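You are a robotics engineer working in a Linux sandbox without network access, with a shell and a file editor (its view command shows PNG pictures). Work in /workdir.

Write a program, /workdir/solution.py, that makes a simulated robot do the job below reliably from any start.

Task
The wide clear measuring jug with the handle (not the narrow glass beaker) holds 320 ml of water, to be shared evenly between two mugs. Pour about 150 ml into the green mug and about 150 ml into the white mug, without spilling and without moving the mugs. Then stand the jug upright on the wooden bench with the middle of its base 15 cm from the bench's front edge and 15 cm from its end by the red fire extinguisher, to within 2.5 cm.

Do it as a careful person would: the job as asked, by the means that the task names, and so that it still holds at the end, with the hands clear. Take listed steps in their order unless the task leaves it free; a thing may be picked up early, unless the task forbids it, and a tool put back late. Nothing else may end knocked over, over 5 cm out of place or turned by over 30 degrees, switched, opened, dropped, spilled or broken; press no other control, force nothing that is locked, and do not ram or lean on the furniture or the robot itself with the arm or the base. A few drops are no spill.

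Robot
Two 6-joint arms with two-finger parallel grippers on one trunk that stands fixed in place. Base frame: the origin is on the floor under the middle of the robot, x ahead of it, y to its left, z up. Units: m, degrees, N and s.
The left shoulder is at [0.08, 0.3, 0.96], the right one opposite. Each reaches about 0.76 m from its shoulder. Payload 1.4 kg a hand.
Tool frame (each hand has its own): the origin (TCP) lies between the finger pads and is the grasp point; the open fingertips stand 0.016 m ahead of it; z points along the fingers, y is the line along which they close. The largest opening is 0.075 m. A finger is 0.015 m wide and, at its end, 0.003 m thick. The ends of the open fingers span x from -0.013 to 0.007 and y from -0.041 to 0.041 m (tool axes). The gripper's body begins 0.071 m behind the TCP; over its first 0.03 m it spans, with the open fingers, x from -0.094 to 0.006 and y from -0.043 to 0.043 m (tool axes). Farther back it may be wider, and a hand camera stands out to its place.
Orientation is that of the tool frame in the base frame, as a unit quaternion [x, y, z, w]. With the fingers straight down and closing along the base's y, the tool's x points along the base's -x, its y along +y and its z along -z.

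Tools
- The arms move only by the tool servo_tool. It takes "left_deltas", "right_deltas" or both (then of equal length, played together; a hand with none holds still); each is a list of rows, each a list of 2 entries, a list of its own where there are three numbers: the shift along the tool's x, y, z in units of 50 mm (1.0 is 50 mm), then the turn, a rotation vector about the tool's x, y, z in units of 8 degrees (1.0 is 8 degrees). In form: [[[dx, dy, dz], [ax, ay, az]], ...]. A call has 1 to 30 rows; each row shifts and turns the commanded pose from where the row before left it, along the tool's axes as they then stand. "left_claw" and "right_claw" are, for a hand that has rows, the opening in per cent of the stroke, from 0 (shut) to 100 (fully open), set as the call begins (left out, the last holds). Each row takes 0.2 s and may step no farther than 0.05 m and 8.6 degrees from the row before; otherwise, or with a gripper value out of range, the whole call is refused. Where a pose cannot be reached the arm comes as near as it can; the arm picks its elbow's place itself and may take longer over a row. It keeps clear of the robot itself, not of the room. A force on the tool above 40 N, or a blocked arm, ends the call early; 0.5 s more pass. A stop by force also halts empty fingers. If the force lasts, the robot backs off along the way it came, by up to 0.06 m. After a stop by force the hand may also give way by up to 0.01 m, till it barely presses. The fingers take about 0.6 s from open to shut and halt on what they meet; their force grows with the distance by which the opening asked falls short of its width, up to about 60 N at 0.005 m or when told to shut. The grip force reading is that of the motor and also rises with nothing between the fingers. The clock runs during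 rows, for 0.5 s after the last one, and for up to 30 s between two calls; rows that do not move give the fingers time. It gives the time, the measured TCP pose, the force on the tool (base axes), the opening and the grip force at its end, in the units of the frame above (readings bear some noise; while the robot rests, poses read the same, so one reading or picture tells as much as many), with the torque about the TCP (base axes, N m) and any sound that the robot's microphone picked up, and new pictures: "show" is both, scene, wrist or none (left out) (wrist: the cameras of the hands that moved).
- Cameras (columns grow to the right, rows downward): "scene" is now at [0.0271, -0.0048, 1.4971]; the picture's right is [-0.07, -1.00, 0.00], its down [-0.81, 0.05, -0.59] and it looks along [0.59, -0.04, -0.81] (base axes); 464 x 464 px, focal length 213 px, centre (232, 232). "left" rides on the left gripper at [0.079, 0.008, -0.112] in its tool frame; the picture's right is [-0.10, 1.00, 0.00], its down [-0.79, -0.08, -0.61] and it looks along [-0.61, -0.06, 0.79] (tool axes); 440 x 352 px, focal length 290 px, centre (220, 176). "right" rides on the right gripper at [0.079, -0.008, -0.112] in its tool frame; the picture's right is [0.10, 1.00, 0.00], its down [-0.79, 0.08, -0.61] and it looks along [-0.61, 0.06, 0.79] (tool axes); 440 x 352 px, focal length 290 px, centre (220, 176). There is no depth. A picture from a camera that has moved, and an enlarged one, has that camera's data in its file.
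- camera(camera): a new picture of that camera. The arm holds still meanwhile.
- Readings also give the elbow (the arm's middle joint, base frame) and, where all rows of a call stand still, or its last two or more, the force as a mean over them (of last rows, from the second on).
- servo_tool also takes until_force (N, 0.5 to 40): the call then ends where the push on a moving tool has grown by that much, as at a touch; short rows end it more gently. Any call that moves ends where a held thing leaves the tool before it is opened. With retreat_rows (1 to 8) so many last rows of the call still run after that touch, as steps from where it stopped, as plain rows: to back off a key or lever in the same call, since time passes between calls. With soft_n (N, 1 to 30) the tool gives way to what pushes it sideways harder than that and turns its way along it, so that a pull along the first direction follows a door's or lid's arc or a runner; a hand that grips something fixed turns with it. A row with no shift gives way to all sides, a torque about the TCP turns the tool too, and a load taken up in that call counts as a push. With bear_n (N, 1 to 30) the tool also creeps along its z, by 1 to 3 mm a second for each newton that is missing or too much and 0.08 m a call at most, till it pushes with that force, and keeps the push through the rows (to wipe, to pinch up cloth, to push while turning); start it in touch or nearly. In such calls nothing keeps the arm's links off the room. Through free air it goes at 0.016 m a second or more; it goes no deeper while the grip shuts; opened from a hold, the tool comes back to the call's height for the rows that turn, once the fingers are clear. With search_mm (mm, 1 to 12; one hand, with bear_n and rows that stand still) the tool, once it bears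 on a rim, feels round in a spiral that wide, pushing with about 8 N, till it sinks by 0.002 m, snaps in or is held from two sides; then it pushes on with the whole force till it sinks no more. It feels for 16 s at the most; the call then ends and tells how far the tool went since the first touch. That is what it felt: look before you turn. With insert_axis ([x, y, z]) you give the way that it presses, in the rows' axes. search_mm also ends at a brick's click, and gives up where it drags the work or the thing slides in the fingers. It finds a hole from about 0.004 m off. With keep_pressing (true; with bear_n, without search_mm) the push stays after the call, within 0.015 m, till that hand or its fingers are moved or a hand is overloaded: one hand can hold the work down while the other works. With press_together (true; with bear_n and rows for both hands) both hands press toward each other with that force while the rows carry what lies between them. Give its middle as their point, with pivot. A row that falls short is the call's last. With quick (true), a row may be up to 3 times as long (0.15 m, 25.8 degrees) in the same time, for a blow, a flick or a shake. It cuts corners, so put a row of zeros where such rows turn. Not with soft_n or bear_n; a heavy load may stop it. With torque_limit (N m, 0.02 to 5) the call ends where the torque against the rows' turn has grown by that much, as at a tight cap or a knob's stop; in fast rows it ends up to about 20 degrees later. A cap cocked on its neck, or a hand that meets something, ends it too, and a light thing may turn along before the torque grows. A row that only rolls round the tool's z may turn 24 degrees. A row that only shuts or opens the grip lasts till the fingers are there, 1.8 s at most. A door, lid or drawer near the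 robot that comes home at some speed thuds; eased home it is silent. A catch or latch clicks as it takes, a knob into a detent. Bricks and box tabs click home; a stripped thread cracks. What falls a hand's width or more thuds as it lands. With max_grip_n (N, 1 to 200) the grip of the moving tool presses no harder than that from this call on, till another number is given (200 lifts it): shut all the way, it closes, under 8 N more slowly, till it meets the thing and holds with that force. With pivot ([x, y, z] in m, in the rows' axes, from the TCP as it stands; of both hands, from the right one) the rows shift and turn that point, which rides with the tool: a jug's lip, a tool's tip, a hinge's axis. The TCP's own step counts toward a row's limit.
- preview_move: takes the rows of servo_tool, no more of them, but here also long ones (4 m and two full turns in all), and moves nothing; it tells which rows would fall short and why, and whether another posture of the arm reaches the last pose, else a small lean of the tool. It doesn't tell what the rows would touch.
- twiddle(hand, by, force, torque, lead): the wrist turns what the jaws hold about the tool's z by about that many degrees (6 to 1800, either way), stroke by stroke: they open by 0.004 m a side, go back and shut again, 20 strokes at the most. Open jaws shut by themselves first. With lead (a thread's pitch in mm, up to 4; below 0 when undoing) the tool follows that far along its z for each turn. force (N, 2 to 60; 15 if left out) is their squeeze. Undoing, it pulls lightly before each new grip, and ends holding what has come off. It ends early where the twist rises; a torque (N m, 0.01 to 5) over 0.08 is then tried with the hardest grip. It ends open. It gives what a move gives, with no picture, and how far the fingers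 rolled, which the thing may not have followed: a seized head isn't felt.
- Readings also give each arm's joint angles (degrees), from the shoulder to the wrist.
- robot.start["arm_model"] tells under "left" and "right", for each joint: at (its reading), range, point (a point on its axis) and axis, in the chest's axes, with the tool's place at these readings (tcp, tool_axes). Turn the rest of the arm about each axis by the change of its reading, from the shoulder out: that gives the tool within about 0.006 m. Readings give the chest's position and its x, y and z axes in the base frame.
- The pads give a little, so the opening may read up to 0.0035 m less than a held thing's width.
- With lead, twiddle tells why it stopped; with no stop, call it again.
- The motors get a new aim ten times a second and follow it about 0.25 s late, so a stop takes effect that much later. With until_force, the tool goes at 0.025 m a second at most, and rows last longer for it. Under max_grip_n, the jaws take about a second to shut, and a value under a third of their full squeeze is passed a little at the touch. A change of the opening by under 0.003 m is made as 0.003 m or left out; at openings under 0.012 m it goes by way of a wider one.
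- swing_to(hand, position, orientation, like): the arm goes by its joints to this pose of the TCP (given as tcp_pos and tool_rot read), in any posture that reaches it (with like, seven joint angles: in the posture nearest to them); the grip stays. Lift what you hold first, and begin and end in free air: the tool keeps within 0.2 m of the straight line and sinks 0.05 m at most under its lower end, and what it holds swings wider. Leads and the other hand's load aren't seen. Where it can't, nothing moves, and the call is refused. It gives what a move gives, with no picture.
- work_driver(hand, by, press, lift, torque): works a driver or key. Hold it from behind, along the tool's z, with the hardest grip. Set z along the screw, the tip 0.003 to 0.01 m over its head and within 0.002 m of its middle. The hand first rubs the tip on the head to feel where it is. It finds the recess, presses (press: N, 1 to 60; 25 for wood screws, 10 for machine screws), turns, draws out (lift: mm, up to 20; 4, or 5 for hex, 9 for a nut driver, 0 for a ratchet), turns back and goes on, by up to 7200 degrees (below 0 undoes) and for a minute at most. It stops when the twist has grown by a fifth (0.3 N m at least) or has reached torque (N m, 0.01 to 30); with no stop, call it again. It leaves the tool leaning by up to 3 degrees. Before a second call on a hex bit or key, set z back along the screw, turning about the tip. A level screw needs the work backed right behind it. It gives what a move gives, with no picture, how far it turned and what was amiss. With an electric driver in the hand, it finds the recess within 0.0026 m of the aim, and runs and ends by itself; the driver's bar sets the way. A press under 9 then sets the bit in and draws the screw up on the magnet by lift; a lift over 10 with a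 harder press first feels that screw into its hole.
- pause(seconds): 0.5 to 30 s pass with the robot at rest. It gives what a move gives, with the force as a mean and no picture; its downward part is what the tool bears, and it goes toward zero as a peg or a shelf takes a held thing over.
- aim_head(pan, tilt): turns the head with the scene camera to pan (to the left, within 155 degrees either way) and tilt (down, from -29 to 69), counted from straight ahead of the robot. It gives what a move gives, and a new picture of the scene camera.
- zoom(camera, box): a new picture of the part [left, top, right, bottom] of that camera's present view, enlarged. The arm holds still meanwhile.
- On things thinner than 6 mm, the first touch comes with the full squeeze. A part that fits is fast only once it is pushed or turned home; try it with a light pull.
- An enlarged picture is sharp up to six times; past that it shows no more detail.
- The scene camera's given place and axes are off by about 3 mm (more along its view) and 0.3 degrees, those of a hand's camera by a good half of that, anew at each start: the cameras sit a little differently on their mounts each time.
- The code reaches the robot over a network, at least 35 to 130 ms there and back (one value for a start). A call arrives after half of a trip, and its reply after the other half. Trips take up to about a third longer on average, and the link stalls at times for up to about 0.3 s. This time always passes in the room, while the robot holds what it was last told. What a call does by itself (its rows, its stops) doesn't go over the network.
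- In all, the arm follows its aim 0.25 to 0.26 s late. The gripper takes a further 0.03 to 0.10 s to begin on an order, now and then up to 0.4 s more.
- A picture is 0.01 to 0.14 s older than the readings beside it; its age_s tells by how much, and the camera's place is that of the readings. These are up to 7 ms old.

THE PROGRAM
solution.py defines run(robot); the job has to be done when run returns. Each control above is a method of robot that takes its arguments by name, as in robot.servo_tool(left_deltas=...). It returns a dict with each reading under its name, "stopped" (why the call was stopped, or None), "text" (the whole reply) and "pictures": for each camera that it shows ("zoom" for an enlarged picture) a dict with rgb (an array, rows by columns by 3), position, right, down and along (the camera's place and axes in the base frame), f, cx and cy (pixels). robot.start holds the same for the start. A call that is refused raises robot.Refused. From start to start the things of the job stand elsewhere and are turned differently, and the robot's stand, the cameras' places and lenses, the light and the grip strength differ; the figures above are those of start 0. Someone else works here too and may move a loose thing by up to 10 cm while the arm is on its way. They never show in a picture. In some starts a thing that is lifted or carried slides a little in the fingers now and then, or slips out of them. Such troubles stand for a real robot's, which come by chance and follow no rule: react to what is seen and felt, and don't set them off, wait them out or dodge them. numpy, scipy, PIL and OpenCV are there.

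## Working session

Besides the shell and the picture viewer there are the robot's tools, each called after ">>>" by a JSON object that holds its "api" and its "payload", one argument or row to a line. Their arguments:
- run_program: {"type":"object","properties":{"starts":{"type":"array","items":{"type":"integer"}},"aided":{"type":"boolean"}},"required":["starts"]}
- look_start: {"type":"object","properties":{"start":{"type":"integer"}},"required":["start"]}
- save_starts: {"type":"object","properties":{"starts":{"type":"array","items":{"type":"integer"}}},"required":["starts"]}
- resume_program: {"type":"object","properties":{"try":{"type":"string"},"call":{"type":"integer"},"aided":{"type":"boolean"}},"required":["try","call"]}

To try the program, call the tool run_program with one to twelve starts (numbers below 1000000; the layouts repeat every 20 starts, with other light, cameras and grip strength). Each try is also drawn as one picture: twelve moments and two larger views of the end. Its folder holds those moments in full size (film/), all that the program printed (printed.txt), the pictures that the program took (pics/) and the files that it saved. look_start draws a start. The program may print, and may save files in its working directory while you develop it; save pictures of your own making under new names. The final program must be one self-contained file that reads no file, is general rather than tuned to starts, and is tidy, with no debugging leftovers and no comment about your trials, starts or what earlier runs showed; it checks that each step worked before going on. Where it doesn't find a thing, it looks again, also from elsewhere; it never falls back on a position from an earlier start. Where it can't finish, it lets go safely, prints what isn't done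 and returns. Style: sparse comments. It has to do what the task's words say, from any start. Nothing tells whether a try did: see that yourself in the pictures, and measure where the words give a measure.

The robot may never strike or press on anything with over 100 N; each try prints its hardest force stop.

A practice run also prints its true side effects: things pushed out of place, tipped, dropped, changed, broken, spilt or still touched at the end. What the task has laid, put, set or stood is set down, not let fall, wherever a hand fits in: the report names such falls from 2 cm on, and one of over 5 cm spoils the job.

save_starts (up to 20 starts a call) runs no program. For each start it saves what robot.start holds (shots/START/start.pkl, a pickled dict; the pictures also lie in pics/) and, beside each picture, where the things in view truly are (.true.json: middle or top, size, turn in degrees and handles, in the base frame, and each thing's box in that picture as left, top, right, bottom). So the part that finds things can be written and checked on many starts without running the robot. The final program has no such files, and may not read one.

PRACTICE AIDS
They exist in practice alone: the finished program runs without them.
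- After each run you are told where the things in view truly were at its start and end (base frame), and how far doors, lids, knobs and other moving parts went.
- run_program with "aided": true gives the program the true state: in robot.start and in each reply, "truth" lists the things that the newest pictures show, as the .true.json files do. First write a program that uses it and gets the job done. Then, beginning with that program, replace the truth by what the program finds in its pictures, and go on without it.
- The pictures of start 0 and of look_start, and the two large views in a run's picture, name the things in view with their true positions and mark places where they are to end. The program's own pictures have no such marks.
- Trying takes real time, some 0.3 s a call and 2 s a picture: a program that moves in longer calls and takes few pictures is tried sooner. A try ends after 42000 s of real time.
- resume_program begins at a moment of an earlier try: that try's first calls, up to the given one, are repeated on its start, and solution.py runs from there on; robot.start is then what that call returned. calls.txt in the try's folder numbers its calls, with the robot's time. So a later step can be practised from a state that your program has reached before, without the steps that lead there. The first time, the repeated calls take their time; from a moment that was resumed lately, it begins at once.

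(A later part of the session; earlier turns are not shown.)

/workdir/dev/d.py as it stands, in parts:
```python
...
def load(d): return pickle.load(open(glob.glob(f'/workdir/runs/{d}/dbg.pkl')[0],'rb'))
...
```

View /workdir/start0/pics/000_scene.png

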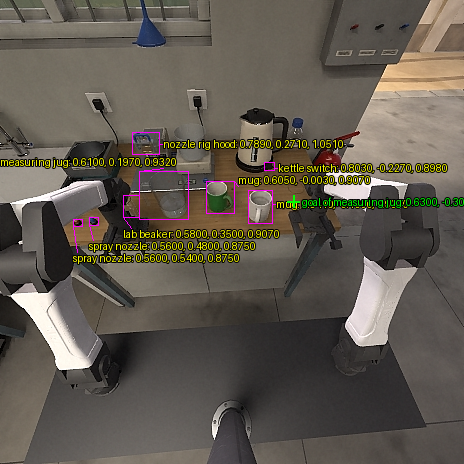

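```bash
cd /workdir && cat runs/012_start22/dbg.txt | cut -c1-220; ls runs/012_start22; cat kin.py; cat dev/j2.py dev/g1.py
```

```text
  1    3.6 left 15 err [0.4 0.1 1.5] [ 0.2  0.6 -0.3] w 0.0750 
  2    7.8 right 17 err [ 0.8  0.1 -1.5] [0.1 0.5 0. ] w 0.0750 
  5    8.9 FIT finder<search<find_mug mug score 0.84 at [592.   99.3 858. ] moved [-4.  -0.7 -2. ] [-0.  0.  0.] tilt 0.0 yaw 0.0 
  7    8.9 FIT finder<search<find_mug mug score 0.85 at [575.7 -17.7 861.7] moved [-0.3 -1.7  1.7] [-0. -0. -0.] tilt 0.0 yaw -0.0 
  9    8.9 FIT finder<search<find_jug jug score 1.61 at [615.9 267.8 858.3] moved [ 4.2  0.1 -1.4] [-0.1 -0.2  0.6] tilt 0.2 yaw 0.6 TRUE dc [ 0.6 -0.7 -1.3] tilt 0
 11    8.9 GOAL [ 628.6 -200.3  859.8]
 12    8.9 FIT finder<search<find_jug jug score 1.62 at [616.2 267.9 858. ] moved [ 0.   0.4 -0.1] [-0.1 -0.2  0.1] tilt 0.2 yaw 0.7 TRUE dc [ 0.8 -0.7 -1.5] tilt 0
 13   20.0 left 11 err [-2.2  0.8 -2. ] [-0.5 -1.   0.3] w 0.0296 
 14   21.0 left 2 err [0.3 0.5 0.8] [-0.  -0.3  0.2] w 0.0296 
 15   21.0 FIT finder<search<find_jug jug score 1.60 at [615.4 267.4 858.5] moved [-1.  -0.   0.7] [-0.2 -0.1  0. ] tilt 0.2 yaw 0.7 TRUE dc [ 0.1 -1.1 -1. ] tilt 0
 16   21.0 FIT hand_error<g<take_by_handle jug score 0.75 at [619.  268.9 881.4] moved [-5.4  0.5 22.2] [ 0.4 -3.  -1.3] tilt 3.0 yaw -0.6 TRUE dc [ 0.4 -0.3 21.9] tilt 0
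 16   21.0 HANDERR (array([  0.4,  -3.2, -17.5]), array([-0.4,  3. ,  1.3]))
 17   25.8 left 6 err [ 2.5 -1.7  4.7] [ 0.6  0.3 -0.1] w 0.0296 
 18   26.8 left 2 err [ 0.  -0.3 -0.6] [ 0.4  0.  -0. ] w 0.0296 
 19   26.8 FIT finder<search<find_jug jug score 1.60 at [615.4 267.7 858.6] moved [-0.4  0.5  0.1] [-0.1 -0.1 -0.1] tilt 0.1 yaw 0.6 TRUE dc [ 0.1 -0.9 -1. ] tilt 0
 20   26.8 FIT hand_error<g<take_by_handle jug score 0.76 at [609.9 272.6 879.2] moved [-5.1  1.6 -0.6] [0.3 0.6 1.3] tilt 2.5 yaw 0.6 TRUE dc [-8.2  2.9 19.9] tilt 0
 20   26.8 HANDERR (array([  9.6,  -3.4, -19.1]), array([-0.8,  2.3, -0. ]))
 21   30.9 left 3 err [-2.8  0.6 -0.7] [-0.4 -0.6 -0.3] w 0.0296 
 22   31.9 left 2 err [ 0.   0.9 -0.8] [-0.4  0.3 -0. ] w 0.0296 
 23   31.9 FIT finder<search<find_jug jug score 1.53 at [615.2 267.4 858.7] moved [-0.2  0.2  0.3] [-0.2 -0.1  0.2] tilt 0.2 yaw 0.7 TRUE dc [-0.1 -1.1 -0.9] tilt 0
 24   35.9 left 9 err [-1.7 -0.1 -2. ] [-0.1  0.9  0.3] w 0.0296 
 25   36.9 left 2 err [ 0.1 -0.4 -2.2] [0.1 0.3 0.1] w 0.0296 
 26   37.9 left 2 err [ 0.1 -0.  -1.8] [0.2 0.3 0.2] w 0.0296 
 27   40.1 left 7 err [ 0.8 -1.8  3.7] [-0.8 -1.  -0.5] w 0.0099 
 28   43.1 left 12 err [ -7.    3.  -59.6] [1.5 9.2 0.3] w 0.0099 tilt 4.4 base z 6
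 29   43.1 FIT sight<<lambda><search jug score 1.55 at [605.  267.8 862.7] moved [ 2.4 -4.6 -5.8] [ 1.7  1.  -4.6] tilt 5.2 yaw -3.4 TRUE dc [ 0.4 -0.8 -2. ] tilt 6
 30   47.3 left 9 err [ 3.3  2.5 -5.6] [ 0.4  1.5 -0.3] w 0.0099 tilt 1.5 base z 52
 31   49.9 left 10 err [ 7.3 -1.2  1.7] [-0.3 -0.8  0.5] w 0.0099 tilt 0.8 base z 127
 32   49.9 FIT sight<<lambda><search jug score 1.58 at [588.7 267.6 986.4] moved [-1.4  1.9 -0.9] [ 0.1  0.2 -0.6] tilt 0.6 yaw -5.0 TRUE dc [-0.7  0.1 -1.1] tilt 1
 33   49.9 FIT finder<search<find_mug mug score 0.84 at [592.1  99.4 858. ] moved [ 0.   0.1 -0. ] [-0.  0.  0.] tilt 0.0 yaw 0.0 
 34   57.3 left 19 err [-3.6 -0.5  6.8] [ 0.8  0.2 -0.6] w 0.0099 tilt 34.8 base z 102 lip [-1.7 25.4 88.1]
 35   57.3 FIT sight<<lambda><search jug score 1.25 at [606.6 254.7 961.3] moved [-7.5 -8.5 -1.8] [ 0.4  0.6 -1. ] tilt 35.1 yaw -10.3 TRUE dc [-0.5 -0.2 -1.6] tilt 36
 36   57.3 FIT finder<search<find_mug mug score 0.84 at [592.   99.4 858.1] moved [-0.  -0.   0.1] [-0.  0.  0.] tilt 0.0 yaw 0.0 
 37   62.7 left 10 err [ 2.  -1.7  5. ] [-0.2 -0.7 -0.4] w 0.0099 tilt 41.9 base z 85 lip [ 6.  22.5 52.7]
 38   62.7 FIT sight<pour<step jug score 1.16 at [619.2 265.9 947.2] moved [-4.  -3.1  0.6] [ 0.7  0.4 -0.6] tilt 42.5 yaw -9.6 TRUE dc [-2.3 -1.2  1. ] tilt 42
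 39   62.7 FIT finder<search<find_mug mug score 0.84 at [592.   99.4 858.1] moved [-0. -0.  0.] [-0.  0.  0.] tilt 0.0 yaw 0.0 
 40   68.0 left 10 err [ 1.3  0.6 -1.4] [-0.2  0.2 -0.1] w 0.0099 tilt 49.8 base z 76 lip [ 3.5 18.9 22.9]
 41   68.0 FIT sight<pour<step jug score 0.99 at [623.3 270.4 930.5] moved [ 4.1 -0.7 -2.5] [-1.1  0.3 -0.2] tilt 48.6 yaw -8.9 TRUE dc [ 2.7 -0.4 -4.1] tilt 50
 42   76.0 left 30 err [ 2.5 -0.1 10.1] [ 0.1 -2.1  0.1] w 0.0099 tilt 68.8 base z 130 lip [11.1 16.6 23.8]
 44   78.3 left 8 err [ 0.5 -2.8  5.3] [-0.  -1.3  0.2] w 0.0099 tilt 53.0 base z 100 lip [ 7.1 17.5 37.7]
 46   79.9 FIT finder<search<find_mug mug score 0.84 at [591.7  99.2 858.4] moved [-0.3 -0.1  0.3] [-0.  0. -0.] tilt 0.0 yaw -0.0 
 46   79.9 WATER 172.2181822789754
 47   83.5 left 9 err [-2.3  2.  -7.8] [-0.   0.7 -0.1] w 0.0099 tilt 38.3 base z 89 lip [-0.1 26.7 65. ]
 48   83.5 FIT finder<search<find_mug mug score 0.86 at [575.8 -17.7 861.7] moved [ 0. -0.  0.] [-0. -0.  0.] tilt 0.0 yaw 0.0 
 49   88.8 left 18 err [ 0.2  0.3 10. ] [ 0.4 -1.3 -0.1] w 0.0099 tilt 46.8 base z 194 lip [ 10.9  24.6 144.6]
 50   88.8 FIT sight<<lambda><search jug score 1.09 at [ 637.2  153.3 1058.1] moved [-2.1  2.   3.2] [ 0.7  0.1 -0.1] tilt 47.4 yaw -19.8 TRUE dc [-1.1  0.1  0.5] tilt 48
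 51   88.8 FIT finder<search<find_mug mug score 0.85 at [575.6 -17.7 861.8] moved [-0.1  0.   0.1] [-0. -0. -0.] tilt 0.0 yaw -0.0 
 52   94.1 left 10 err [-0.2  0.1  4.1] [ 0.2 -0.1  0.1] w 0.0099 tilt 54.2 base z 172 lip [  8.5  24.  102.5]
 53   94.1 FIT sight<pour<step jug score 1.05 at [ 639.8  153.2 1030. ] moved [ 2.1 -2.5 -5.2] [ 0.7 -2.   0.1] tilt 55.6 yaw -19.5 TRUE dc [ 1.3 -1.5 -2.3] tilt 55
 54   94.1 FIT finder<search<find_mug mug score 0.84 at [575.5 -17.7 861.9] moved [-0.1 -0.   0.1] [-0. -0.  0.] tilt 0.0 yaw 0.0 
 55   99.6 left 10 err [-0.1  0.1  1. ] [-0.1  0.   0.1] w 0.0097 tilt 61.9 base z 154 lip [ 8.4 23.4 63.5]
 56   99.6 FIT sight<pour<step jug score 0.88 at [ 636.1  155.1 1016.5] moved [-4.  -0.9  0.8] [ 0.9  0.9 -1. ] tilt 62.5 yaw -20.5 TRUE dc [-0.1 -1.8 -1.5] tilt 62
 56   99.6 FIT sight<pour<step jug score 0.87 at [ 636.4  154.9 1016.2] moved [-3.7 -1.1  0.8] [ 0.7  0.7 -0.9] tilt 62.3 yaw -20.5 TRUE dc [ 0.1 -1.8 -1.6] tilt 62
 57  108.6 left 30 err [-0.4 -0.1  8.5] [-0.5 -1.9  0. ] w 0.0097 tilt 85.2 base z 177 lip [11.2 14.  22.4]
 59  110.9 left 8 err [ 1.9 -4.4 -8.1] [0.8 0.  0.1] w 0.0097 tilt 70.0 base z 158 lip [10.5 21.3 44.6]
 61  112.5 FIT finder<search<find_mug mug score 0.84 at [574.9 -17.7 862.6] moved [-0.6  0.   0.7] [-0. -0. -0.] tilt 0.0 yaw -0.0 
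 61  112.5 WATER 146.24113802460477
 62  116.0 left 9 err [ 1.7  0.4 -0.8] [-0.3  0.4  0.2] w 0.0097 tilt 54.6 base z 188 lip [  9.7  23.2 116.6]
 63  120.4 left 19 err [-4.2  4.   5.4] [ 0.8 -0.5 -0.1] w 0.0097 tilt 1.0 base z 144
 64  123.4 left 12 err [-1.4  1.7  3. ] [ 0.9 -0.3 -0.3] w 0.0097 tilt 0.9 base z 101
 65  123.4 FIT sight<<lambda><search jug score 1.45 at [391.1  22.6 949.8] moved [ 18.2  17.9 -10.5] [-0.1  1.1  2.6] tilt 1.1 yaw -27.7 TRUE dc [ 0.4  0.3 -1.7] tilt 2
 66  126.4 left 4 err [-2.3  1.2 -5.9] [0.2 0.4 0.2] w 0.0097 tilt 0.4 base z 94
 67  126.4 FIT sight<<lambda><search jug score 1.48 at [377.6   2.8 953.2] moved [-0.5  0.6 -0.9] [ 0.3 -0.2 -0.2] tilt 0.5 yaw -30.0 TRUE dc [ 1.4  0.4 -1.2] tilt 1
 68  131.6 right 14 err [ 0.5  0.  -1.2] [-0.3 -0.7  0.1] w 0.0450 
 69  134.0 right 9 err [-1.6 -3.6  0.5] [-0.3  0.3 -0.1] w 0.0450 
 70  134.9 right 2 err [-1.1  1.1 -0.3] [-0.2  0.3  0.1] w 0.0450 
 71  136.8 right 6 err [2.1 2.2 1.3] [ 0.2  0.1 -0.1] w 0.0450 
 72  137.7 right 2 err [0.1 0.6 0.4] [ 0.2  0.1 -0.3] w 0.0450 
 73  137.7 FIT hand_error<g<take_by_rim jug score 0.62 at [383.6  10.5 973.5] moved [-0.4  6.9 18.2] [ 0.4 -2.4 -0.3] tilt 2.4 yaw -30.3 TRUE dc [ 3.4  7.6 17.4] tilt 1
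 73  137.7 HANDERR (array([ -0.5,  -7.2, -17.2]), array([-0.4,  2.4,  0.3]))
 74  140.2 right 3 err [-1.4 -0.7 -4.6] [-0.3  0.3  0.3] w 0.0450 
 75  141.2 right 2 err [0.1 0.9 2.2] [ 0.2 -0.4  0.3] w 0.0450 
 76  142.2 right 2 err [ 0.6 -0.2  2.2] [ 0.1 -0.6  0.1] w 0.0450 
 77  142.2 FIT hand_error<g<take_by_rim jug score 0.78 at [381.5   9.5 974.1] moved [-5.   0.1  0.5] [-0.2 -0.5 -0.9] tilt 2.9 yaw -31.2 TRUE dc [ 0.9  6.8 18. ] tilt 1
 77  142.2 HANDERR (array([  5. ,  -7.4, -17.9]), array([-0.2,  2.9,  1.2]))
 78  145.1 right 6 err [-1.1 -0.7 -0.1] [ 0.4 -0.2  0.1] w 0.0450 
 79  146.9 right 6 err [-1.7 -1.1 -1.5] [-0.4  0.8 -0.6] w 0.0450 
 80  147.9 right 2 err [1.2 1.  2. ] [ 0.1 -0.1 -0.3] w 0.0450 
 81  148.9 right 2 err [1.5 2.6 0.4] [ 0.1 -0.   0.1] w 0.0450 
 82  151.9 right 12 err [-1.  -2.6  3. ] [ 0.3 -0.2  0.1] w 0.0450 
 83  152.9 right 2 err [-0.2 -1.1  1.7] [ 0.2 -0.4  0.1] w 0.0450 
 84  153.9 right 2 err [ 0.2  0.4 -2.8] [-0.1  0.2  0.3] w 0.0450 
 85  157.3 right 7 err [ 0.5 -1.  -1.4] [-0.5  0.2 -0.5] w 0.0070 
 86  159.5 left 7 err [ 0.8 -0.2  4.6] [-0.6 -0.4  0.2] w 0.0334 
 87  162.3 left 11 err [ 3.  -3.1 27.9] [-3.4 -3.9 -0.6] w 0.0336 
 88  164.9 left 10 err [-0.3 -0.9 -7.2] [-0.1  0.5  0.1] w 0.0336 
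 89  164.9 FIT sight<<lambda><search jug score 1.25 at [379.6  -3.  953. ] moved [-1.  -2.6  0.3] [-1.6 -1.7  1.3] tilt 1.9 yaw -28.7 TRUE dc [-0.1  0.8 -0.6] tilt 1
 90  169.6 right 13 err [ -2.    1.  -15.1] [-1.3  3.   0.6] w 0.0068 tilt 3.3 base z 110
 91  173.6 right 17 err [-2.  -0.   5.7] [ 0.8 -1.1 -0.4] w 0.0068 tilt 1.4 base z 116
 92  173.6 FIT sight<put_down<step jug score 1.13 at [ 633.8 -189.9  981.4] moved [3.2 4.6 3.7] [ 1.  -0.8  1.2] tilt 2.6 yaw -58.7 TRUE dc [-1.5  1.7  0.5] tilt 3
 93  177.9 right 11 err [ -0.7   1.4 -13.7] [0.3 1.9 0.4] w 0.0068 tilt 1.9 base z 17
 94  177.9 FIT sight<put_down<step jug score 1.18 at [ 623.6 -198.9  876.6] moved [ 0.8 -0.2  0.2] [-0.   0.1 -0.2] tilt 2.1 yaw -59.3 TRUE dc [-1.7  0.6  0.7] tilt 2
 95  180.8 right 4 err [ 0.7 -1.3  0.4] [-0.4  0.  -0.3] w 0.0068 tilt 0.4 base z 5
 96  182.0 right 3 err [ 0.9 -0.3  5.1] [-0.  -0.9  0.1] w 0.0068 tilt 0.9 base z 2
 97  183.2 right 3 err [0.6 0.  4.6] [-0.  -0.9  0.1] w 0.0068 tilt 0.9 base z 2
 98  184.4 right 3 err [0.7 0.3 4.4] [-0.  -0.9  0.1] w 0.0067 tilt 0.9 base z 1
 99  185.6 right 3 err [-1.1 -0.4  3.6] [-0.1 -0.2 -0.2] w 0.0068 tilt 0.2 base z 1
100  187.8 right 7 err [-0.1  0.7 -0.1] [0.4 0.1 0.3] w 0.0338 
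101  190.6 right 11 err [2.6 0.7 7.9] [ 0.3 -1.6 -0.1] w 0.0338 
102  194.6 right 17 err [ 2.7 -0.4 -2.6] [ 0.6  0.7 -0.2] w 0.0338 
103  194.6 FIT finder<search<find_jug jug score 1.51 at [ 627.7 -202.   861.5] moved [-1.3 -1.2  1.6] [-0.1 -0.1 -0.3] tilt 0.1 yaw -59.7 TRUE dc [-2.2  0.8  2. ] tilt 0
105  194.6 FIT finder<search<find_mug mug score 0.84 at [591.9  99.3 858.1] moved [ 0.1  0.1 -0.2] [-0.  0.  0.] tilt 0.0 yaw 0.0 
105  194.6 WATER 173.18029502913728
106  194.6 FIT finder<search<find_mug mug score 0.85 at [575.5 -17.7 861.9] moved [ 0.6  0.  -0.7] [-0. -0.  0.] tilt 0.0 yaw 0.0 
106  194.6 WATER 145.27902527444292
 44  194.6 FIT _peaks<run<<module> jug score 0.36 at [627.5 267.  988.5] moved [-2.9 -6.8 -0.4] [-0.1  1.9 -1.3] tilt 68.4 yaw -9.8 TRUE dc [ 3.8  0.1 -4.6] tilt 70
 44  194.6 WATER None
 59  194.6 FIT _peaks<run<<module> jug score 0.32 at [ 634.8  139.1 1035.1] moved [ 5.5  0.1 -4.3] [1.5 1.4 3. ] tilt 86.2 yaw -16.7 TRUE dc [ 5.3  4.8 -3.8] tilt 85
 59  194.6 WATER 148.16536352492852
calls.txt
dbg.pkl
dbg.txt
film
film.png
pics
printed.txt
solution.py
import numpy as np,pickle
from scipy.spatial.transform import Rotation as Rot
from scipy.optimize import least_squares
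S=pickle.load(open('/workdir/shots/0/start.pkl','rb'))
M=S['arm_model']
def fk(hand,q,M=M,links=False):
    m=M[hand];R=np.eye(3);t=np.zeros(3);pts=[]
    for i in range(7):
        a=np.array(m['axis'][i]);c=np.array(m['point'][i])
        pts.append(R@c+t+[0,0,.96])
        if not a.any(): continue
        Ri=Rot.from_rotvec(a/np.linalg.norm(a)*np.radians(q[i]-m['at'][i])).as_matrix()
        t=R@(c-Ri@c)+t;R=R@Ri
    T=Rot.from_matrix(np.array(m['tool_axes']).T).as_matrix()
    if links: return pts
    return R@np.array(m['tcp'])+t+[0,0,.96],R@T
def ik(hand,p,R,q0=None):
    m=M[hand];idx=[0,1,3,4,5,6];rg=np.array(m['range'])[idx]
    q0=np.array(m['at'] if q0 is None else q0,float)
    def full(x):
        q=np.zeros(7);q[idx]=x;return q
    def f(x):
        pp,RR=fk(hand,full(x));return np.r_[(pp-p)*1000,np.degrees(Rot.from_matrix(RR@R.T).as_rotvec())*3]
    s=least_squares(f,np.clip(q0[idx],rg[:,0]+.1,rg[:,1]-.1),bounds=(rg[:,0],rg[:,1]))
    return full(s.x),np.linalg.norm(s.fun)
def rot(ax,deg): return Rot.from_euler(ax,deg,degrees=True).as_matrix()
def tool(az,pitch,roll=0):
    return rot('z',az)@rot('y',pitch+90)@rot('z',roll)
if __name__=='__main__':
    np.set_printoptions(precision=0,suppress=True)
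    print(tool(0,90))
    for pitch in (10,20,30,40):
        print('pitch',pitch)
        Rg=tool(0,pitch)
        for h in ([.58,.26,.96],[.652,.326,.96],[.6,.37,.96],[.46,.3,1.0]):
            print(' grasp',h,*ik('left',np.array(h),Rg))
        for mug in ([.56,-.145],[.65,-.06],[.62,.1],[.54,.1]):
          for yaw in (0,-20):
            out=[]
            for tilt in (0,60,90):
                Rj=rot('z',yaw)@rot('x',tilt)
                lip=np.r_[mug,1.0 if tilt else 1.12]
                q,e=ik('left',lip+Rj@np.array([0,.1665,-.045]),Rj@Rg)
                out.append(f'{q[[0,1,3,4,5,6]]} {e:.0f}')
            print(' pour',mug,yaw,*out)
import sys,pickle,glob;sys.path.insert(0,'/workdir')
from kin import *
np.set_printoptions(precision=1,suppress=True,linewidth=220,floatmode='fixed')
I=[0,1,3,4,5,6]
def go(f,h,lo=0,hi=999):
    d=pickle.load(open(f,'rb'));S=d['start']
    c=np.array(S[h+'_tcp_pos']);C=Rot.from_quat(S[h+'_tool_rot']).as_matrix();qp=np.array(S[h+'_joint angles']);pp=c
    for i,(name,k,r) in enumerate(d['log']):
        if name!='servo_tool' or h+'_deltas' not in k: continue
        c0,C0=c,C
        for dd,a in k[h+'_deltas']:
            c=c+C@np.array(dd)*.05;C=C@Rot.from_rotvec(np.radians(a)*8).as_matrix()
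        p=np.array(r[h+'_tcp_pos']);R=Rot.from_quat(r[h+'_tool_rot']).as_matrix();q=np.array(r[h+'_joint angles'])
        if lo<=i+1<=hi:
            qc,_=ik(h,c,C,q);qm,_=ik(h,p,R,q)
            print('%3d %2d'%(i+1,len(k[h+'_deltas'])),'lead',(c-p)*1000,'%.1f'%(np.linalg.norm(c-p)*1000),'rot %.1f'%np.degrees(Rot.from_matrix(C@R.T).magnitude()),'dq',(qc-qm)[I],'cmd',(c-c0)*1000,'%.1f'%np.degrees(Rot.from_matrix(C@C0.T).magnitude()),'F',r[h+'_ft_force'],'STOP' if r['stopped'] else '')
        if r['stopped']: break
if __name__=='__main__':
  for s in sys.argv[1].split(','):
    print('==',s);go(glob.glob(f'runs/{s}/dbg.pkl')[0],sys.argv[2],int(sys.argv[3]),int(sys.argv[4]))
import sys;sys.path[:0]=['/workdir/dev','/workdir/src']
from d import *
ims=[]
for s in sys.argv[1].split(','):
    D=load('012_start'+s);row=[]
    for f in D['fits']:
        if 'fit' not in f or f['shape']!='jug_lines' or f['who'][0] not in('sight','peak'): continue
        if f['fit'][0][0]<0.45 : continue
        v=View(f['pic']);O,R=f['guess'] if f['who'][0]=='peak' else f['fit'][:2]
        if O[1]<-.15: continue
        if row and row[-1][0]==f['n']: continue
        u,w=v.project(O+R@[-.01,.0955,.1]).astype(int)
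        im=np.pad(f['pic']['rgb'],((100,100),(100,100),(0,0)))[w+30:w+170,u+30:u+170]
        if im.shape[:2]!=(140,140): continue
        im=cv2.resize((255*(im/255)**.6).astype(np.uint8),None,fx=1.6,fy=1.6,interpolation=cv2.INTER_CUBIC)
        cv2.putText(im,'%s/%d'%(s,f['n']),(4,16),0,.55,(255,255,0),1,cv2.LINE_AA);row.append((f['n'],im))
    row=[r[1] for r in sorted(row,key=lambda r:r[0])][:8];row+=[np.zeros_like(row[0])]*(8-len(row));ims+=row
sheet(ims,8,1)
```

```bash
cd /workdir && python3 dev/j2.py 012_start25,012_start28,012_start29,012_start22,012_start20 left 27 48 | cut -c1-170
```

```text
== 012_start25
 27  7 lead [ 1.4 -0.5  0.3] 1.5 rot 0.6 dq [ 0.1  0.2 -0.4  0.2 -0.0 -0.6] cmd [0.0 0.0 0.0] 0.0 F [-5.0, 1.2, 0.8] 
 28 12 lead [10.0 -4.1 57.8] 58.8 rot 9.9 dq [ 0.2 -2.5 -1.9 -5.2 -0.3  2.2] cmd [ 0.0  0.0 65.0] 5.8 F [0.9, -0.9, -7.6] 
 30  9 lead [ 6.5 -6.7 63.9] 64.5 rot 11.0 dq [ 0.6 -2.3 -2.4 -5.7  0.2  2.4] cmd [ 1.3 -2.5 54.7] 6.4 F [3.6, 0.4, -8.0] 
 31  9 lead [  6.8  -7.3 104.3] 104.8 rot 18.3 dq [  0.0  -3.4  -3.6 -10.6  -1.2   5.2] cmd [ 2.7 -1.4 70.3] 5.9 F [0.5, -0.6, -2.2] STOP
== 012_start28
 27  7 lead [2.6 0.5 1.0] 2.8 rot 0.7 dq [ 0.2  0.4 -0.5 -0.0  0.5 -0.5] cmd [0.0 0.0 0.0] 0.0 F [-3.6, -0.3, 0.6] 
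 28 12 lead [ 9.4 -0.8 57.9] 58.7 rot 9.5 dq [-0.2 -2.5 -2.0 -5.2 -0.8  2.6] cmd [ 0.0  0.0 65.0] 5.8 F [0.5, -0.3, -8.4] 
 30  9 lead [ 5.5 -4.0 63.0] 63.3 rot 10.5 dq [ 0.3 -2.6 -2.1 -5.7  0.0  2.7] cmd [-6.2 -4.6 53.7] 6.6 F [4.8, 0.6, -8.3] 
 31  9 lead [-2.0 -3.5 62.8] 62.9 rot 9.9 dq [-0.3 -2.6 -2.2 -5.3 -1.2  2.7] cmd [-3.5 -0.6 71.1] 5.5 F [-1.6, -0.4, -9.8] 
 34 19 lead [ 1.9 -1.4 57.2] 57.3 rot 10.2 dq [ 0.2 -1.1 -2.2 -6.9  0.4  0.3] cmd [ 25.9 -80.3   2.9] 34.0 F [-4.5, 1.3, -7.6] 
 37 10 lead [ 2.5 -3.3 89.9] 90.0 rot 17.2 dq [  0.4  -2.4  -2.0 -13.0   0.3  -0.2] cmd [  3.6  -1.1 -18.9] 7.7 F [-0.2, 0.2, -1.1] STOP
== 012_start29
 27 12 lead [10.2 -4.2 57.8] 58.9 rot 10.1 dq [ 0.0 -2.5 -1.8 -5.3 -0.5  1.9] cmd [ 0.0  0.0 65.0] 5.8 F [2.9, -1.2, -8.5] 
 29  9 lead [ 6.3 -4.7 66.5] 66.9 rot 11.9 dq [ 0.3 -2.7 -2.1 -6.1  0.4  2.7] cmd [-2.6 -1.6 51.9] 6.7 F [0.7, 0.9, -7.3] 
 30  9 lead [ 0.3 -2.5 67.5] 67.5 rot 11.6 dq [-0.3 -2.6 -2.3 -6.0 -0.9  3.0] cmd [-9.3  1.4 72.3] 5.5 F [0.3, -0.1, -7.8] 
 33 20 lead [ 1.6 -2.9 60.7] 60.8 rot 10.3 dq [ 0.2 -1.1 -2.7 -6.4 -0.0  0.4] cmd [ 54.7 -85.8   5.1] 36.2 F [-5.9, 2.4, -5.3] 
 36 10 lead [ 2.2 -3.9 87.3] 87.4 rot 16.4 dq [  0.3  -2.3  -1.9 -12.2   0.1  -0.1] cmd [ -2.4  -8.1 -17.7] 9.7 F [0.9, -0.7, -1.9] STOP
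== 012_start22
 27  7 lead [ 2.2  1.5 -0.6] 2.7 rot 0.8 dq [-0.0  0.5 -0.6  0.3  0.1 -0.8] cmd [0.0 0.0 0.0] 0.0 F [-3.7, 1.2, 1.4] 
 28 12 lead [ 9.2 -1.5 59.0] 59.8 rot 9.1 dq [-0.1 -2.7 -2.0 -4.5 -0.6  2.3] cmd [ 0.0  0.0 65.0] 5.8 F [1.0, -0.5, -7.1] 
 30  9 lead [ 6.0 -4.0 64.6] 65.0 rot 10.6 dq [ 0.3 -2.6 -2.0 -5.8  0.1  2.8] cmd [-8.6 -0.3 54.1] 6.7 F [-2.6, 0.2, -9.5] 
 31 10 lead [-1.4 -2.8 62.9] 63.0 rot 9.8 dq [-0.2 -2.6 -2.3 -5.2 -0.8  2.8] cmd [-28.4  -0.8  71.8] 5.7 F [0.7, -0.5, -8.5] 
 34 19 lead [ 2.2 -2.4 56.1] 56.2 rot 10.2 dq [ 0.3 -1.0 -2.1 -6.9  0.2  0.5] cmd [ 22.4 -93.1   3.0] 34.4 F [-6.3, 2.5, -6.5] 
 37 10 lead [ 0.3 -0.7 51.2] 51.2 rot 9.4 dq [ 0.2 -1.2 -1.6 -6.7  0.5  0.1] cmd [  5.3  -3.0 -20.9] 7.2 F [-1.2, 1.2, -3.3] 
 40 10 lead [-1.0 -1.3 52.6] 52.6 rot 9.6 dq [ 0.4 -1.3 -1.5 -6.9  0.7 -0.7] cmd [ -3.5 -14.9 -10.8] 7.5 F [0.1, 0.8, -3.7] 
 42 30 lead [-3.5 -1.3 42.4] 42.6 rot 7.5 dq [ 0.4 -0.7 -2.0 -5.2  0.4 -1.5] cmd [-13.6 -50.1  31.8] 19.8 F [-3.2, 1.5, -3.2] 
 44  8 lead [-4.0  1.5 37.2] 37.4 rot 6.2 dq [-0.1 -1.8 -0.8 -3.7 -0.0 -0.1] cmd [  4.1  43.3 -20.5] 16.1 F [5.3, -2.2, -2.1] 
 47  9 lead [-1.7 -0.5 45.0] 45.0 rot 6.9 dq [ 0.1 -1.9 -1.8 -3.1  0.3  0.5] cmd [ 4.2 35.3 -0.1] 14.6 F [-0.5, -0.6, -5.6] 
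== 012_start20
 27  7 lead [1.3 0.5 1.9] 2.3 rot 0.8 dq [-0.2  0.2  0.1 -1.0 -0.4  0.1] cmd [0.0 0.0 0.0] 0.0 F [-1.1, 0.1, 1.9] 
 28 12 lead [12.3 -4.1 60.5] 61.9 rot 10.2 dq [ 0.1 -2.6 -2.0 -5.2 -0.3  2.1] cmd [ 0.0  0.0 65.0] 5.8 F [-0.4, -0.7, -8.2] 
 30  9 lead [ 8.4 -5.9 68.4] 69.2 rot 11.9 dq [ 0.3 -2.7 -2.3 -6.1  0.0  2.8] cmd [-2.0 -4.2 55.5] 6.3 F [0.1, 0.7, -7.8] 
 31 10 lead [ 1.3 -2.7 67.6] 67.7 rot 11.1 dq [-0.2 -2.6 -2.5 -5.5 -0.9  2.6] cmd [-22.0  -1.1  72.4] 6.5 F [0.6, -0.2, -8.8] 
 34 19 lead [ 2.7 -2.9 58.6] 58.7 rot 9.9 dq [ 0.2 -1.0 -2.7 -6.1  0.3  0.5] cmd [ 71.2 -84.5   4.9] 35.8 F [-9.6, 3.1, -8.3] 
 37 10 lead [ 1.3 -2.7 53.0] 53.1 rot 9.6 dq [ 0.3 -1.1 -1.6 -6.9  0.3 -0.1] cmd [ -1.0 -11.0 -22.6] 8.4 F [-3.6, 1.5, -5.0] 
 40 10 lead [ 0.7 -1.7 54.9] 55.0 rot 9.8 dq [ 0.2 -1.2 -1.7 -7.0  0.3 -0.7] cmd [ -7.3 -18.0  -7.5] 8.4 F [-2.7, 2.5, -3.9] 
 42 30 lead [-3.1 -1.1 46.8] 46.9 rot 8.1 dq [ 0.3 -1.0 -1.9 -5.5  0.0 -1.2] cmd [-10.9 -38.5  29.8] 17.6 F [-5.6, 3.9, -4.2] 
 44  8 lead [-4.8  2.6 45.5] 45.8 rot 7.4 dq [-0.2 -2.6 -0.1 -4.7 -0.6  0.1] cmd [  6.5  38.6 -20.2] 16.1 F [4.7, -2.6, -3.4] 
 47  9 lead [-1.3  1.2 54.9] 55.0 rot 8.3 dq [-0.2 -2.4 -1.7 -4.1 -0.3  0.4] cmd [ 5.7 30.8  3.7] 14.6 F [1.1, -0.4, -5.0] 
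```

```bash
cd /workdir && python3 - <<'E'
import json,glob,numpy as np
for s in range(20):
    T=json.load(open(glob.glob(f'shots/{s}/pics/*scene*.true.json')[0]))
    T=T if isinstance(T,list) else T.get('things',T)
    if s==0:
        for o in T: print({k:v for k,v in o.items() if k!='box'})
    g=lambda n:[o for o in T if o['name']==n]
    b=g('wash bench top')[0]; j=g('measuring jug')[0]
    c=lambda o:np.round(o.get('centre',o.get('top')),3)[:2]
    print(s,'goal',np.round(c(b)-[.16,.41],3),'jug',c(j),j.get('turn',j.get('yaw')),'mugs',[(tuple(c(m)),m.get('turn',m.get('yaw'))) for m in g('mug')],'beaker',[c(o) for o in g('lab beaker')])
E
```

```text
{'name': 'measuring jug', 'centre': [0.61, 0.197, 0.932], 'size': [0.173, 0.12, 0.145], 'yaw': 90.0, 'tilt': 0, 'foot_top_z': [0.86, 1.005], 'handles': [[0.61, 0.277, 0.94]]}
{'name': 'mug', 'centre': [0.605, -0.003, 0.907], 'size': [0.116, 0.078, 0.095], 'yaw': -131.0, 'tilt': 0, 'foot_top_z': [0.86, 0.955], 'handles': [[0.57, -0.043, 0.915]]}
{'name': 'mug', 'centre': [0.541, -0.139, 0.907], 'size': [0.116, 0.078, 0.095], 'yaw': 165.0, 'tilt': 0, 'foot_top_z': [0.86, 0.955], 'handles': [[0.489, -0.126, 0.915]]}
{'name': 'wash bench', 'top': [0.79, 0.11, 0.86], 'size': [1.06, 0.56], 'yaw': -90.0}
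{'name': 'lab beaker', 'centre': [0.58, 0.35, 0.907], 'size': [0.075, 0.071, 0.095], 'yaw': 90.0, 'tilt': 0, 'foot_top_z': [0.86, 0.955]}
{'name': 'spray nozzle', 'centre': [0.56, 0.48, 0.875], 'size': [0.023, 0.023, 0.03], 'yaw': 90.0, 'tilt': 0, 'foot_top_z': [0.86, 0.89]}
{'name': 'spray nozzle', 'centre': [0.56, 0.54, 0.875], 'size': [0.023, 0.023, 0.03], 'yaw': 90.0, 'tilt': 0, 'foot_top_z': [0.86, 0.89]}
{'name': 'kettle switch', 'centre': [0.803, -0.227, 0.898], 'handles': [[0.799, -0.23, 0.902]], 'moves': 'turns', 'axis': [0.5, -0.87, 0.0], 'pivot': [0.837, -0.208, 0.898], 'now': 0.0, 'shut_open': [0.0, 14.0]}
{'name': 'nozzle rig hood', 'centre': [0.789, 0.271, 1.051], 'handles': [[0.768, 0.27, 1.085]], 'moves': 'turns', 'axis': [0.0, 1.0, 0.0], 'pivot': [0.83, 0.11, 1.032], 'now': -0.0, 'shut_open': [0.0, 100.0]}Traceback (most recent call last):
  File "<stdin>", line 8, in <module>
IndexError: list index out of range
```

```bash
cd /workdir && python3 - <<'E'
import json,glob,numpy as np
for s in range(20):
    T=json.load(open(glob.glob(f'shots/{s}/pics/*scene*.true.json')[0]))
    T=T if isinstance(T,list) else T.get('things',T)
    g=lambda n:[o for o in T if o['name'].startswith(n)]
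    b=g('wash bench')[0]; j=g('measuring jug')[0]
    c=lambda o:np.round(o.get('centre',o.get('top')),3)[:2].tolist()
    print(s,'goal',np.round(np.array(c(b))-[.16,.41],3),b['yaw'],'jug',c(j),j.get('yaw'),'mugs',[(c(m),m.get('yaw')) for m in g('mug')],'beaker',[c(o) for o in g('lab beaker')])
E
for s in 20 21 22 23 24 25 26 27 28 29 30 31; do echo $s $(grep -E "left .* w 0.0[01]" runs/012_start$s/dbg.txt | sed -E 's/.* w 0\.0([0-9]+).*/\1/' | tr '\n' ' '); done
```

```text
0 goal [ 0.63 -0.3 ] -90.0 jug [0.61, 0.197] 90.0 mugs [([0.605, -0.003], -131.0), ([0.541, -0.139], 165.0)] beaker [[0.58, 0.35]]
1 goal [ 0.63 -0.3 ] -90.0 jug [0.586, 0.199] 90.0 mugs [([0.6, 0.016], 164.0), ([0.548, -0.116], 162.0)] beaker [[0.58, 0.35]]
2 goal [ 0.63 -0.2 ] -90.0 jug [0.615, 0.284] 90.0 mugs [([0.59, 0.118], 90.0), ([0.592, -0.026], -31.0)] beaker [[0.58, 0.45]]
3 goal [ 0.63 -0.3 ] -90.0 jug [0.581, 0.18] 90.0 mugs [([0.561, 0.015], -179.0), ([0.586, -0.106], 13.0)] beaker [[0.58, 0.35]]
4 goal [ 0.63 -0.25] -90.0 jug [0.617, 0.239] 90.0 mugs [([0.624, 0.058], -21.0), ([0.6, -0.072], 90.0)] beaker []
5 goal [ 0.63 -0.25] -90.0 jug [0.585, 0.232] 90.0 mugs [([0.573, 0.063], 105.0), ([0.581, -0.08], -156.0)] beaker [[0.58, 0.4]]
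6 goal [ 0.63 -0.25] -90.0 jug [0.589, 0.241] 90.0 mugs [([0.577, 0.065], -16.0), ([0.604, -0.106], 174.0)] beaker []
7 goal [ 0.63 -0.3 ] -90.0 jug [0.583, 0.197] 90.0 mugs [([0.583, 0.017], 164.0), ([0.549, -0.113], -96.0)] beaker [[0.58, 0.35]]
8 goal [ 0.63 -0.2 ] -90.0 jug [0.583, 0.285] 90.0 mugs [([0.575, 0.119], 169.0), ([0.62, -0.026], 6.0)] beaker [[0.58, 0.45]]
9 goal [ 0.63 -0.3 ] -90.0 jug [0.59, 0.18] 90.0 mugs [([0.59, 0.018], 90.0), ([0.551, -0.144], 163.0)] beaker [[0.58, 0.35]]
10 goal [ 0.68 -0.25] -90.0 jug [0.652, 0.246] 90.0 mugs [([0.623, 0.078], -5.0), ([0.651, -0.072], -100.0)] beaker []
11 goal [ 0.63 -0.25] -90.0 jug [0.601, 0.238] 90.0 mugs [([0.588, 0.057], -172.0), ([0.539, -0.088], 170.0)] beaker []
12 goal [ 0.63 -0.25] -90.0 jug [0.58, 0.235] 90.0 mugs [([0.556, 0.04], 22.0), ([0.569, -0.101], 7.0)] beaker [[0.58, 0.4]]
13 goal [ 0.63 -0.3 ] -90.0 jug [0.589, 0.193] 90.0 mugs [([0.544, 0.009], -176.0), ([0.598, -0.125], -158.0)] beaker [[0.58, 0.35]]
14 goal [ 0.63 -0.25] -90.0 jug [0.603, 0.257] 90.0 mugs [([0.574, 0.085], -113.0), ([0.584, -0.078], -122.0)] beaker []
15 goal [ 0.63 -0.25] -90.0 jug [0.593, 0.243] 90.0 mugs [([0.59, 0.068], 90.0), ([0.594, -0.063], -94.0)] beaker [[0.58, 0.4]]
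16 goal [ 0.63 -0.2 ] -90.0 jug [0.597, 0.29] 90.0 mugs [([0.566, 0.119], 130.0), ([0.558, -0.04], 24.0)] beaker [[0.58, 0.45]]
17 goal [ 0.63 -0.25] -90.0 jug [0.614, 0.246] 90.0 mugs [([0.606, 0.07], -77.0), ([0.566, -0.072], -77.0)] beaker [[0.58, 0.4]]
18 goal [ 0.63 -0.25] -90.0 jug [0.603, 0.25] 90.0 mugs [([0.581, 0.078], 170.0), ([0.569, -0.066], 167.0)] beaker [[0.58, 0.4]]
19 goal [ 0.63 -0.2 ] -90.0 jug [0.583, 0.269] 90.0 mugs [([0.563, 0.115], -167.0), ([0.61, -0.022], -87.0)] beaker [[0.58, 0.45]]
20 099 099 099 099 099 099 099 097 097 097 097 097 097 097 095 095 095 095 095 095 095
21 100 100 100 100 100 100 100 097 097 097 097 097 097 097 097 092 092 092 092
22 099 099 099 099 099 099 099 099 099 099 099 099 097 097 097 097 097 097 097
23 101 099 099 099 097 097 097 095 095 095 094 094 094 092 092 083 083 083 083 083 083
24 101 101 101 101 097 097 094 094 094 094 094 094 094 076 000
25 101 101 101 101 101 101 101 101 101 101 101 101 097 101 101 097 097
26 099 099 099 099 099 099 099 099 099 099 099 099 099 097 097 097 097 097 097
27 099 097 097 097 099 099 097 097 097 097 097 097 097 097 096 096 096 096 096 096 096
28 101 101 101 101 101 101 101 098 098 098 098 096 096 096 096 096 096 096
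29 099 099 099 099 099 099 099 099 099 099 099 099 099 099 099 099 099 099
30 099 099 099 099 099 099 099 099 099 099 096 096 096 096 096 096 096 096 096
31 099 099 099 099 099 099 099 099 096 096 096 096 096 096 092 092 092 092 092
```

```bash
cd /workdir && ls runs/013_start29/pics runs/014_start29/pics runs/015_start29/pics | head -40; tail -40 dev/e_block3.py; cat runs/015_start29/printed.txt | cut -c1-150 | head -60
```

```text
runs/013_start29/pics:
044_left.json
044_left.png
096_left.json
096_left.png
            return fitted

        wood, near = np.float32(self.colour("wood")), np.arange(-0.05, 0.07, 0.001)
        xs, ys = rough[0] + near, rough[1] + np.arange(0.05, 0.3, 0.002)
        light = cv2.blur(self.top_down(self.rgb.mean(2), xs, ys, rough[2]), (9, 1))
        inside = self.top_down(wood, xs, ys, rough[2])
        front = line(xs[2:-2], ys, (light[4:] - light[:-4]) * inside[:-4] * inside[4:])
        xs, ys = rough[0] + np.arange(0.04, 0.24, 0.002), rough[1] + near
        inside = cv2.blur(self.top_down(wood, xs, ys, rough[2]).T, (1, 9))
        end = line(ys[4:-4], xs, inside[8:] - inside[:-8])
        return None if front is None or end is None else (front, end)
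np.set_printoptions(precision=1, suppress=True, linewidth=200)
def run(robot):
    def meas(r): return np.array(r['left_tcp_pos']),Rotation.from_quat(r['left_tool_rot']).as_matrix()
    st=dict(t=robot.start['time']);st['p'],st['R']=meas(robot.start)
    p0,R0=st['p']+[0,0,.015],st['R'];lead=rot('z',-10)@rot('y',-10)@rot('z',10)
    def go(name,p,R,ts,extra=[],**k):
        C=lead@st['R'];d=p-st['p'];w=rotvec(R@st['R'].T);rows=[]
        for dt in np.diff(np.r_[0,ts]):
            rows.append([(C.T@d*dt/.05).tolist(),(C.T@w*dt/8).tolist()]);C=turn(w*dt)@C
        rows+=extra
        if k.pop('both',0): k['right_deltas']=[[[0,0,0],[0,0,0]]]*len(rows)
        r=robot.servo_tool(left_deltas=rows,**k);q,Q=meas(r)
        print('%-10s'%name,len(rows),'dt %.1f'%(r['time']-st['t']),'err',(q-p)*1000,rotvec(Q@R.T),(r['stopped'] or '')[:60],[v for a,v in r.items() if 'reach' in a])
        st.update(p=q,R=Q,t=r['time'])
        if r['stopped']:
            r=robot.pause(seconds=1);st['p'],st['R']=meas(r);st['t']=r['time'];print('     sag',(st['p']-p)*1000,rotvec(st['R']@R.T))
        return r['stopped']
    lin=lambda n:np.arange(1,n+1)/n
    eas=lambda n:(1-np.cos(np.pi*lin(n)))/2
    def home():
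        for i in range(3):
            if not go('  home',p0,R0,lin(6)) and np.linalg.norm(st['p']-p0)<.012: return
    p1,R1=p0+[0,-.008,-.02],R0@rot('z',-8)
    Z=[[0,0,0],[0,0,0]]
    T=[('eased',eas(10),[],{}),('linear',lin(10),[],{}),('zeros',lin(5),[Z]*3,{}),('z+roll',lin(5),[Z]*3+[[[0,0,0],[0,0,-.2]]],{}),('z+side',lin(5),[Z]*3+[[[0,.08,0],[0,0,0]]],{}),
       ('z+along',lin(5),[Z]*3+[[[0,0,.08],[0,0,0]]],{}),('z both',lin(5),[Z]*3,dict(both=1)),('z until',lin(5),[Z]*3,dict(until_force=39)),('z quick',lin(5),[Z]*3,dict(quick=True)),('z torque',lin(5),[Z]*3,dict(torque_limit=5)),('z soft',lin(5),[Z]*3,dict(soft_n=30))]
    for rep in range(2):
        for name,ts,extra,k in T[:11 if rep else 10]:
            home();go(name,p1,R1,ts,extra,**k)
  home     6 dt 1.7 err [ 3.5 -0.5 -0.2] [-0.1 -0.5 -0. ]  []
eased      10 dt 3.1 err [ -6.    3.1 -36.3] [4.9 7.4 0.6] stopped in row 10 (left hand): the arm was blocked; the comm []
     sag [ -5.9   3.3 -36.4] [5.  7.4 0.7]
  home     6 dt 1.7 err [  5.6  -1.1 -18.8] [-0.1  2.3 -0.2]  []
  home     6 dt 2.3 err [  0.9   0.4 -54.9] [ 2.9  8.7 -0.6] stopped in row 6 (left hand): the arm was blocked; the comma []
     sag [  0.8   0.4 -55.4] [ 3.   8.9 -0.6]
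  home     6 dt 1.8 err [  8.2   0.4 -27.9] [1.4 3.2 0.3]  []
linear     10 dt 3.0 err [  0.4   2.8 -39.9] [4.3 7.3 1.3] stopped in row 10 (left hand): the arm was blocked; the comm []
     sag [  0.4   3.  -40.1] [4.3 7.3 1.3]
  home     6 dt 1.9 err [  8.7  -1.6 -32.4] [-0.   3.7 -0.5]  []
  home     6 dt 2.2 err [ -1.2   1.7 -46. ] [ 2.9  8.2 -0.6] stopped in row 6 (left hand): the arm was blocked; the comma []
     sag [ -1.3   1.8 -46.3] [ 2.9  8.2 -0.6]
  home     6 dt 2.3 err [ -1.2   3.4 -62.4] [ 3.8 10.1  0.3] stopped in row 6 (left hand): the arm was blocked; the comma []
     sag [ -1.2   3.4 -62.7] [ 4.  10.1  0.3]
zeros      8 dt 2.7 err [  0.8   3.6 -46.8] [4.6 8.  1.7] stopped in row 8 (left hand): the arm was blocked; the comma []
     sag [  0.8   3.8 -47. ] [4.6 8.  1.7]
  home     6 dt 2.3 err [  3.9  -0.3 -72.4] [ 2.6 11.  -0.3] stopped in row 6 (left hand): the arm was blocked; the comma []
     sag [  3.8  -0.3 -72.8] [ 2.7 11.  -0.4]
  home     6 dt 2.0 err [ 12.   -0.3 -39.2] [1.4 4.5 0.2]  []
  home     6 dt 2.3 err [ -0.4   1.8 -43.6] [ 3.   8.2 -0.1] stopped in row 6 (left hand): the arm was blocked; the comma []
     sag [ -0.4   1.9 -43.9] [3.  8.2 0.1]
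z+roll     9 dt 2.8 err [ -1.8   3.5 -47.7] [3.5 8.6 1.8] stopped in row 9 (left hand): the arm was blocked; the comma []
     sag [ -1.8   3.6 -47.8] [3.5 8.6 1.8]
  home     6 dt 2.3 err [  2.8   0.5 -73.3] [ 2.6 11.3 -0.8] stopped in row 6 (left hand): the arm was blocked; the comma []
     sag [  2.8   0.5 -73.5] [ 2.6 11.4 -1. ]
  home     6 dt 2.3 err [  5.3   2.5 -75.3] [ 3.9 11.2  0. ] stopped in row 6 (left hand): the arm was blocked; the comma []
     sag [  5.2   2.6 -76.1] [ 3.9 11.4  0.1]
  home     6 dt 2.3 err [  5.3   2.3 -75.4] [ 4.2 11.   0.3] stopped in row 6 (left hand): the arm was blocked; the comma []
     sag [  5.3   2.3 -75.7] [ 4.2 11.1  0.3]
z+side     9 dt 2.9 err [  5.    4.2 -64.1] [5.3 9.9 1.6] stopped in row 9 (left hand): the arm was blocked; the comma []
     sag [  5.    4.3 -64.3] [5.2 9.8 1.7]
  home     6 dt 1.8 err [ 12.   -1.  -35.5] [ 0.2  4.  -0.3]  []
  home     6 dt 2.2 err [  0.3   2.  -43.4] [ 2.8  8.  -0.6] stopped in row 6 (left hand): the arm was blocked; the comma []
     sag [  0.2   2.1 -43.8] [ 2.9  8.1 -0.6]
  home     6 dt 2.3 err [ -1.1   3.1 -63.8] [ 3.9 10.3  0.1] stopped in row 6 (left hand): the arm was blocked; the comma []
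     sag [ -1.2   3.2 -64.1] [ 4.  10.3  0.2]
z+along    9 dt 2.4 err [  8.7  -0.2 -15.6] [1.9 1.9 1.6]  []
  home     6 dt 2.3 err [  3.1   0.  -57.9] [ 1.6  8.7 -0.6] stopped in row 6 (left hand): the arm was blocked; the comma []
     sag [  3.1   0.  -58.2] [ 1.6  8.7 -0.6]
  home     6 dt 2.3 err [  2.8   2.3 -72.3] [ 3.4 11.2  0. ] stopped in row 6 (left hand): the arm was blocked; the comma []
     sag [  2.7   2.4 -72.6] [ 3.5 11.2  0.1]
  home     6 dt 2.3 err [  5.6   1.7 -76.7] [ 4.1 11.5  0.2] stopped in row 6 (left hand): the arm was blocked; the comma []
     sag [  5.6   2.  -77.1] [ 4.1 11.5  0.1]
z both     8 dt 2.7 err [  5.6   2.6 -65.8] [ 5.4 10.2  1.6] stopped in row 8 (left hand): the arm was blocked; the comma []
     sag [  5.7   2.8 -66. ] [ 5.3 10.2  1.5]
  home     6 dt 2.3 err [  4.3  -0.2 -75.6] [ 2.9 11.8 -0.6] stopped in row 6 (left hand): the arm was blocked; the comma []
     sag [  4.2  -0.2 -75.9] [ 2.9 11.8 -0.4]
  home     6 dt 2.3 err [  4.8   1.7 -76.3] [ 4.  11.6  0. ] stopped in row 6 (left hand): the arm was blocked; the comma []
     sag [  4.8   1.7 -76.6] [ 3.9 11.6  0.1]
  home     6 dt 2.2 err [  6.7   1.8 -74.6] [ 4.1 11.2  0.2] stopped in row 6 (left hand): the arm was blocked; the comma []
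     sag [  6.6   1.9 -75.1] [ 4.2 11.3  0.3]
z until    8 dt 3.9 err [  4.3   3.5 -66. ] [ 5.2 10.2  1.7] stopped in row 8 (left hand): the arm was blocked; the comma []
     sag [  4.3   3.6 -66.2] [ 5.2 10.2  1.5]
  home     6 dt 2.3 err [  5.   -0.4 -74.8] [ 2.7 11.2 -0.5] stopped in row 6 (left hand): the arm was blocked; the comma []
     sag [  5.   -0.3 -75.1] [ 2.7 11.3 -0.5]
  home     6 dt 2.3 err [  5.5   1.8 -75.3] [ 3.7 11.  -0. ] stopped in row 6 (left hand): the arm was blocked; the comma []
     sag [  5.2   1.9 -76. ] [ 3.7 11.2  0. ]
  home     6 dt 2.2 err [  5.7   1.6 -75.4] [ 4.1 11.1  0.1] stopped in row 6 (left hand): the arm was blocked; the comma []
     sag [  5.7   1.6 -75.8] [ 4.2 11.2  0.1]
z quick    8 dt 2.7 err [  5.1   2.7 -65.8] [5.2 9.8 1.7] stopped in row 8 (left hand): the arm was blocked; the comma []ls: cannot access 'runs/014_start29/pics': No such file or directory
ls: cannot access 'runs/015_start29/pics': No such file or directory
```

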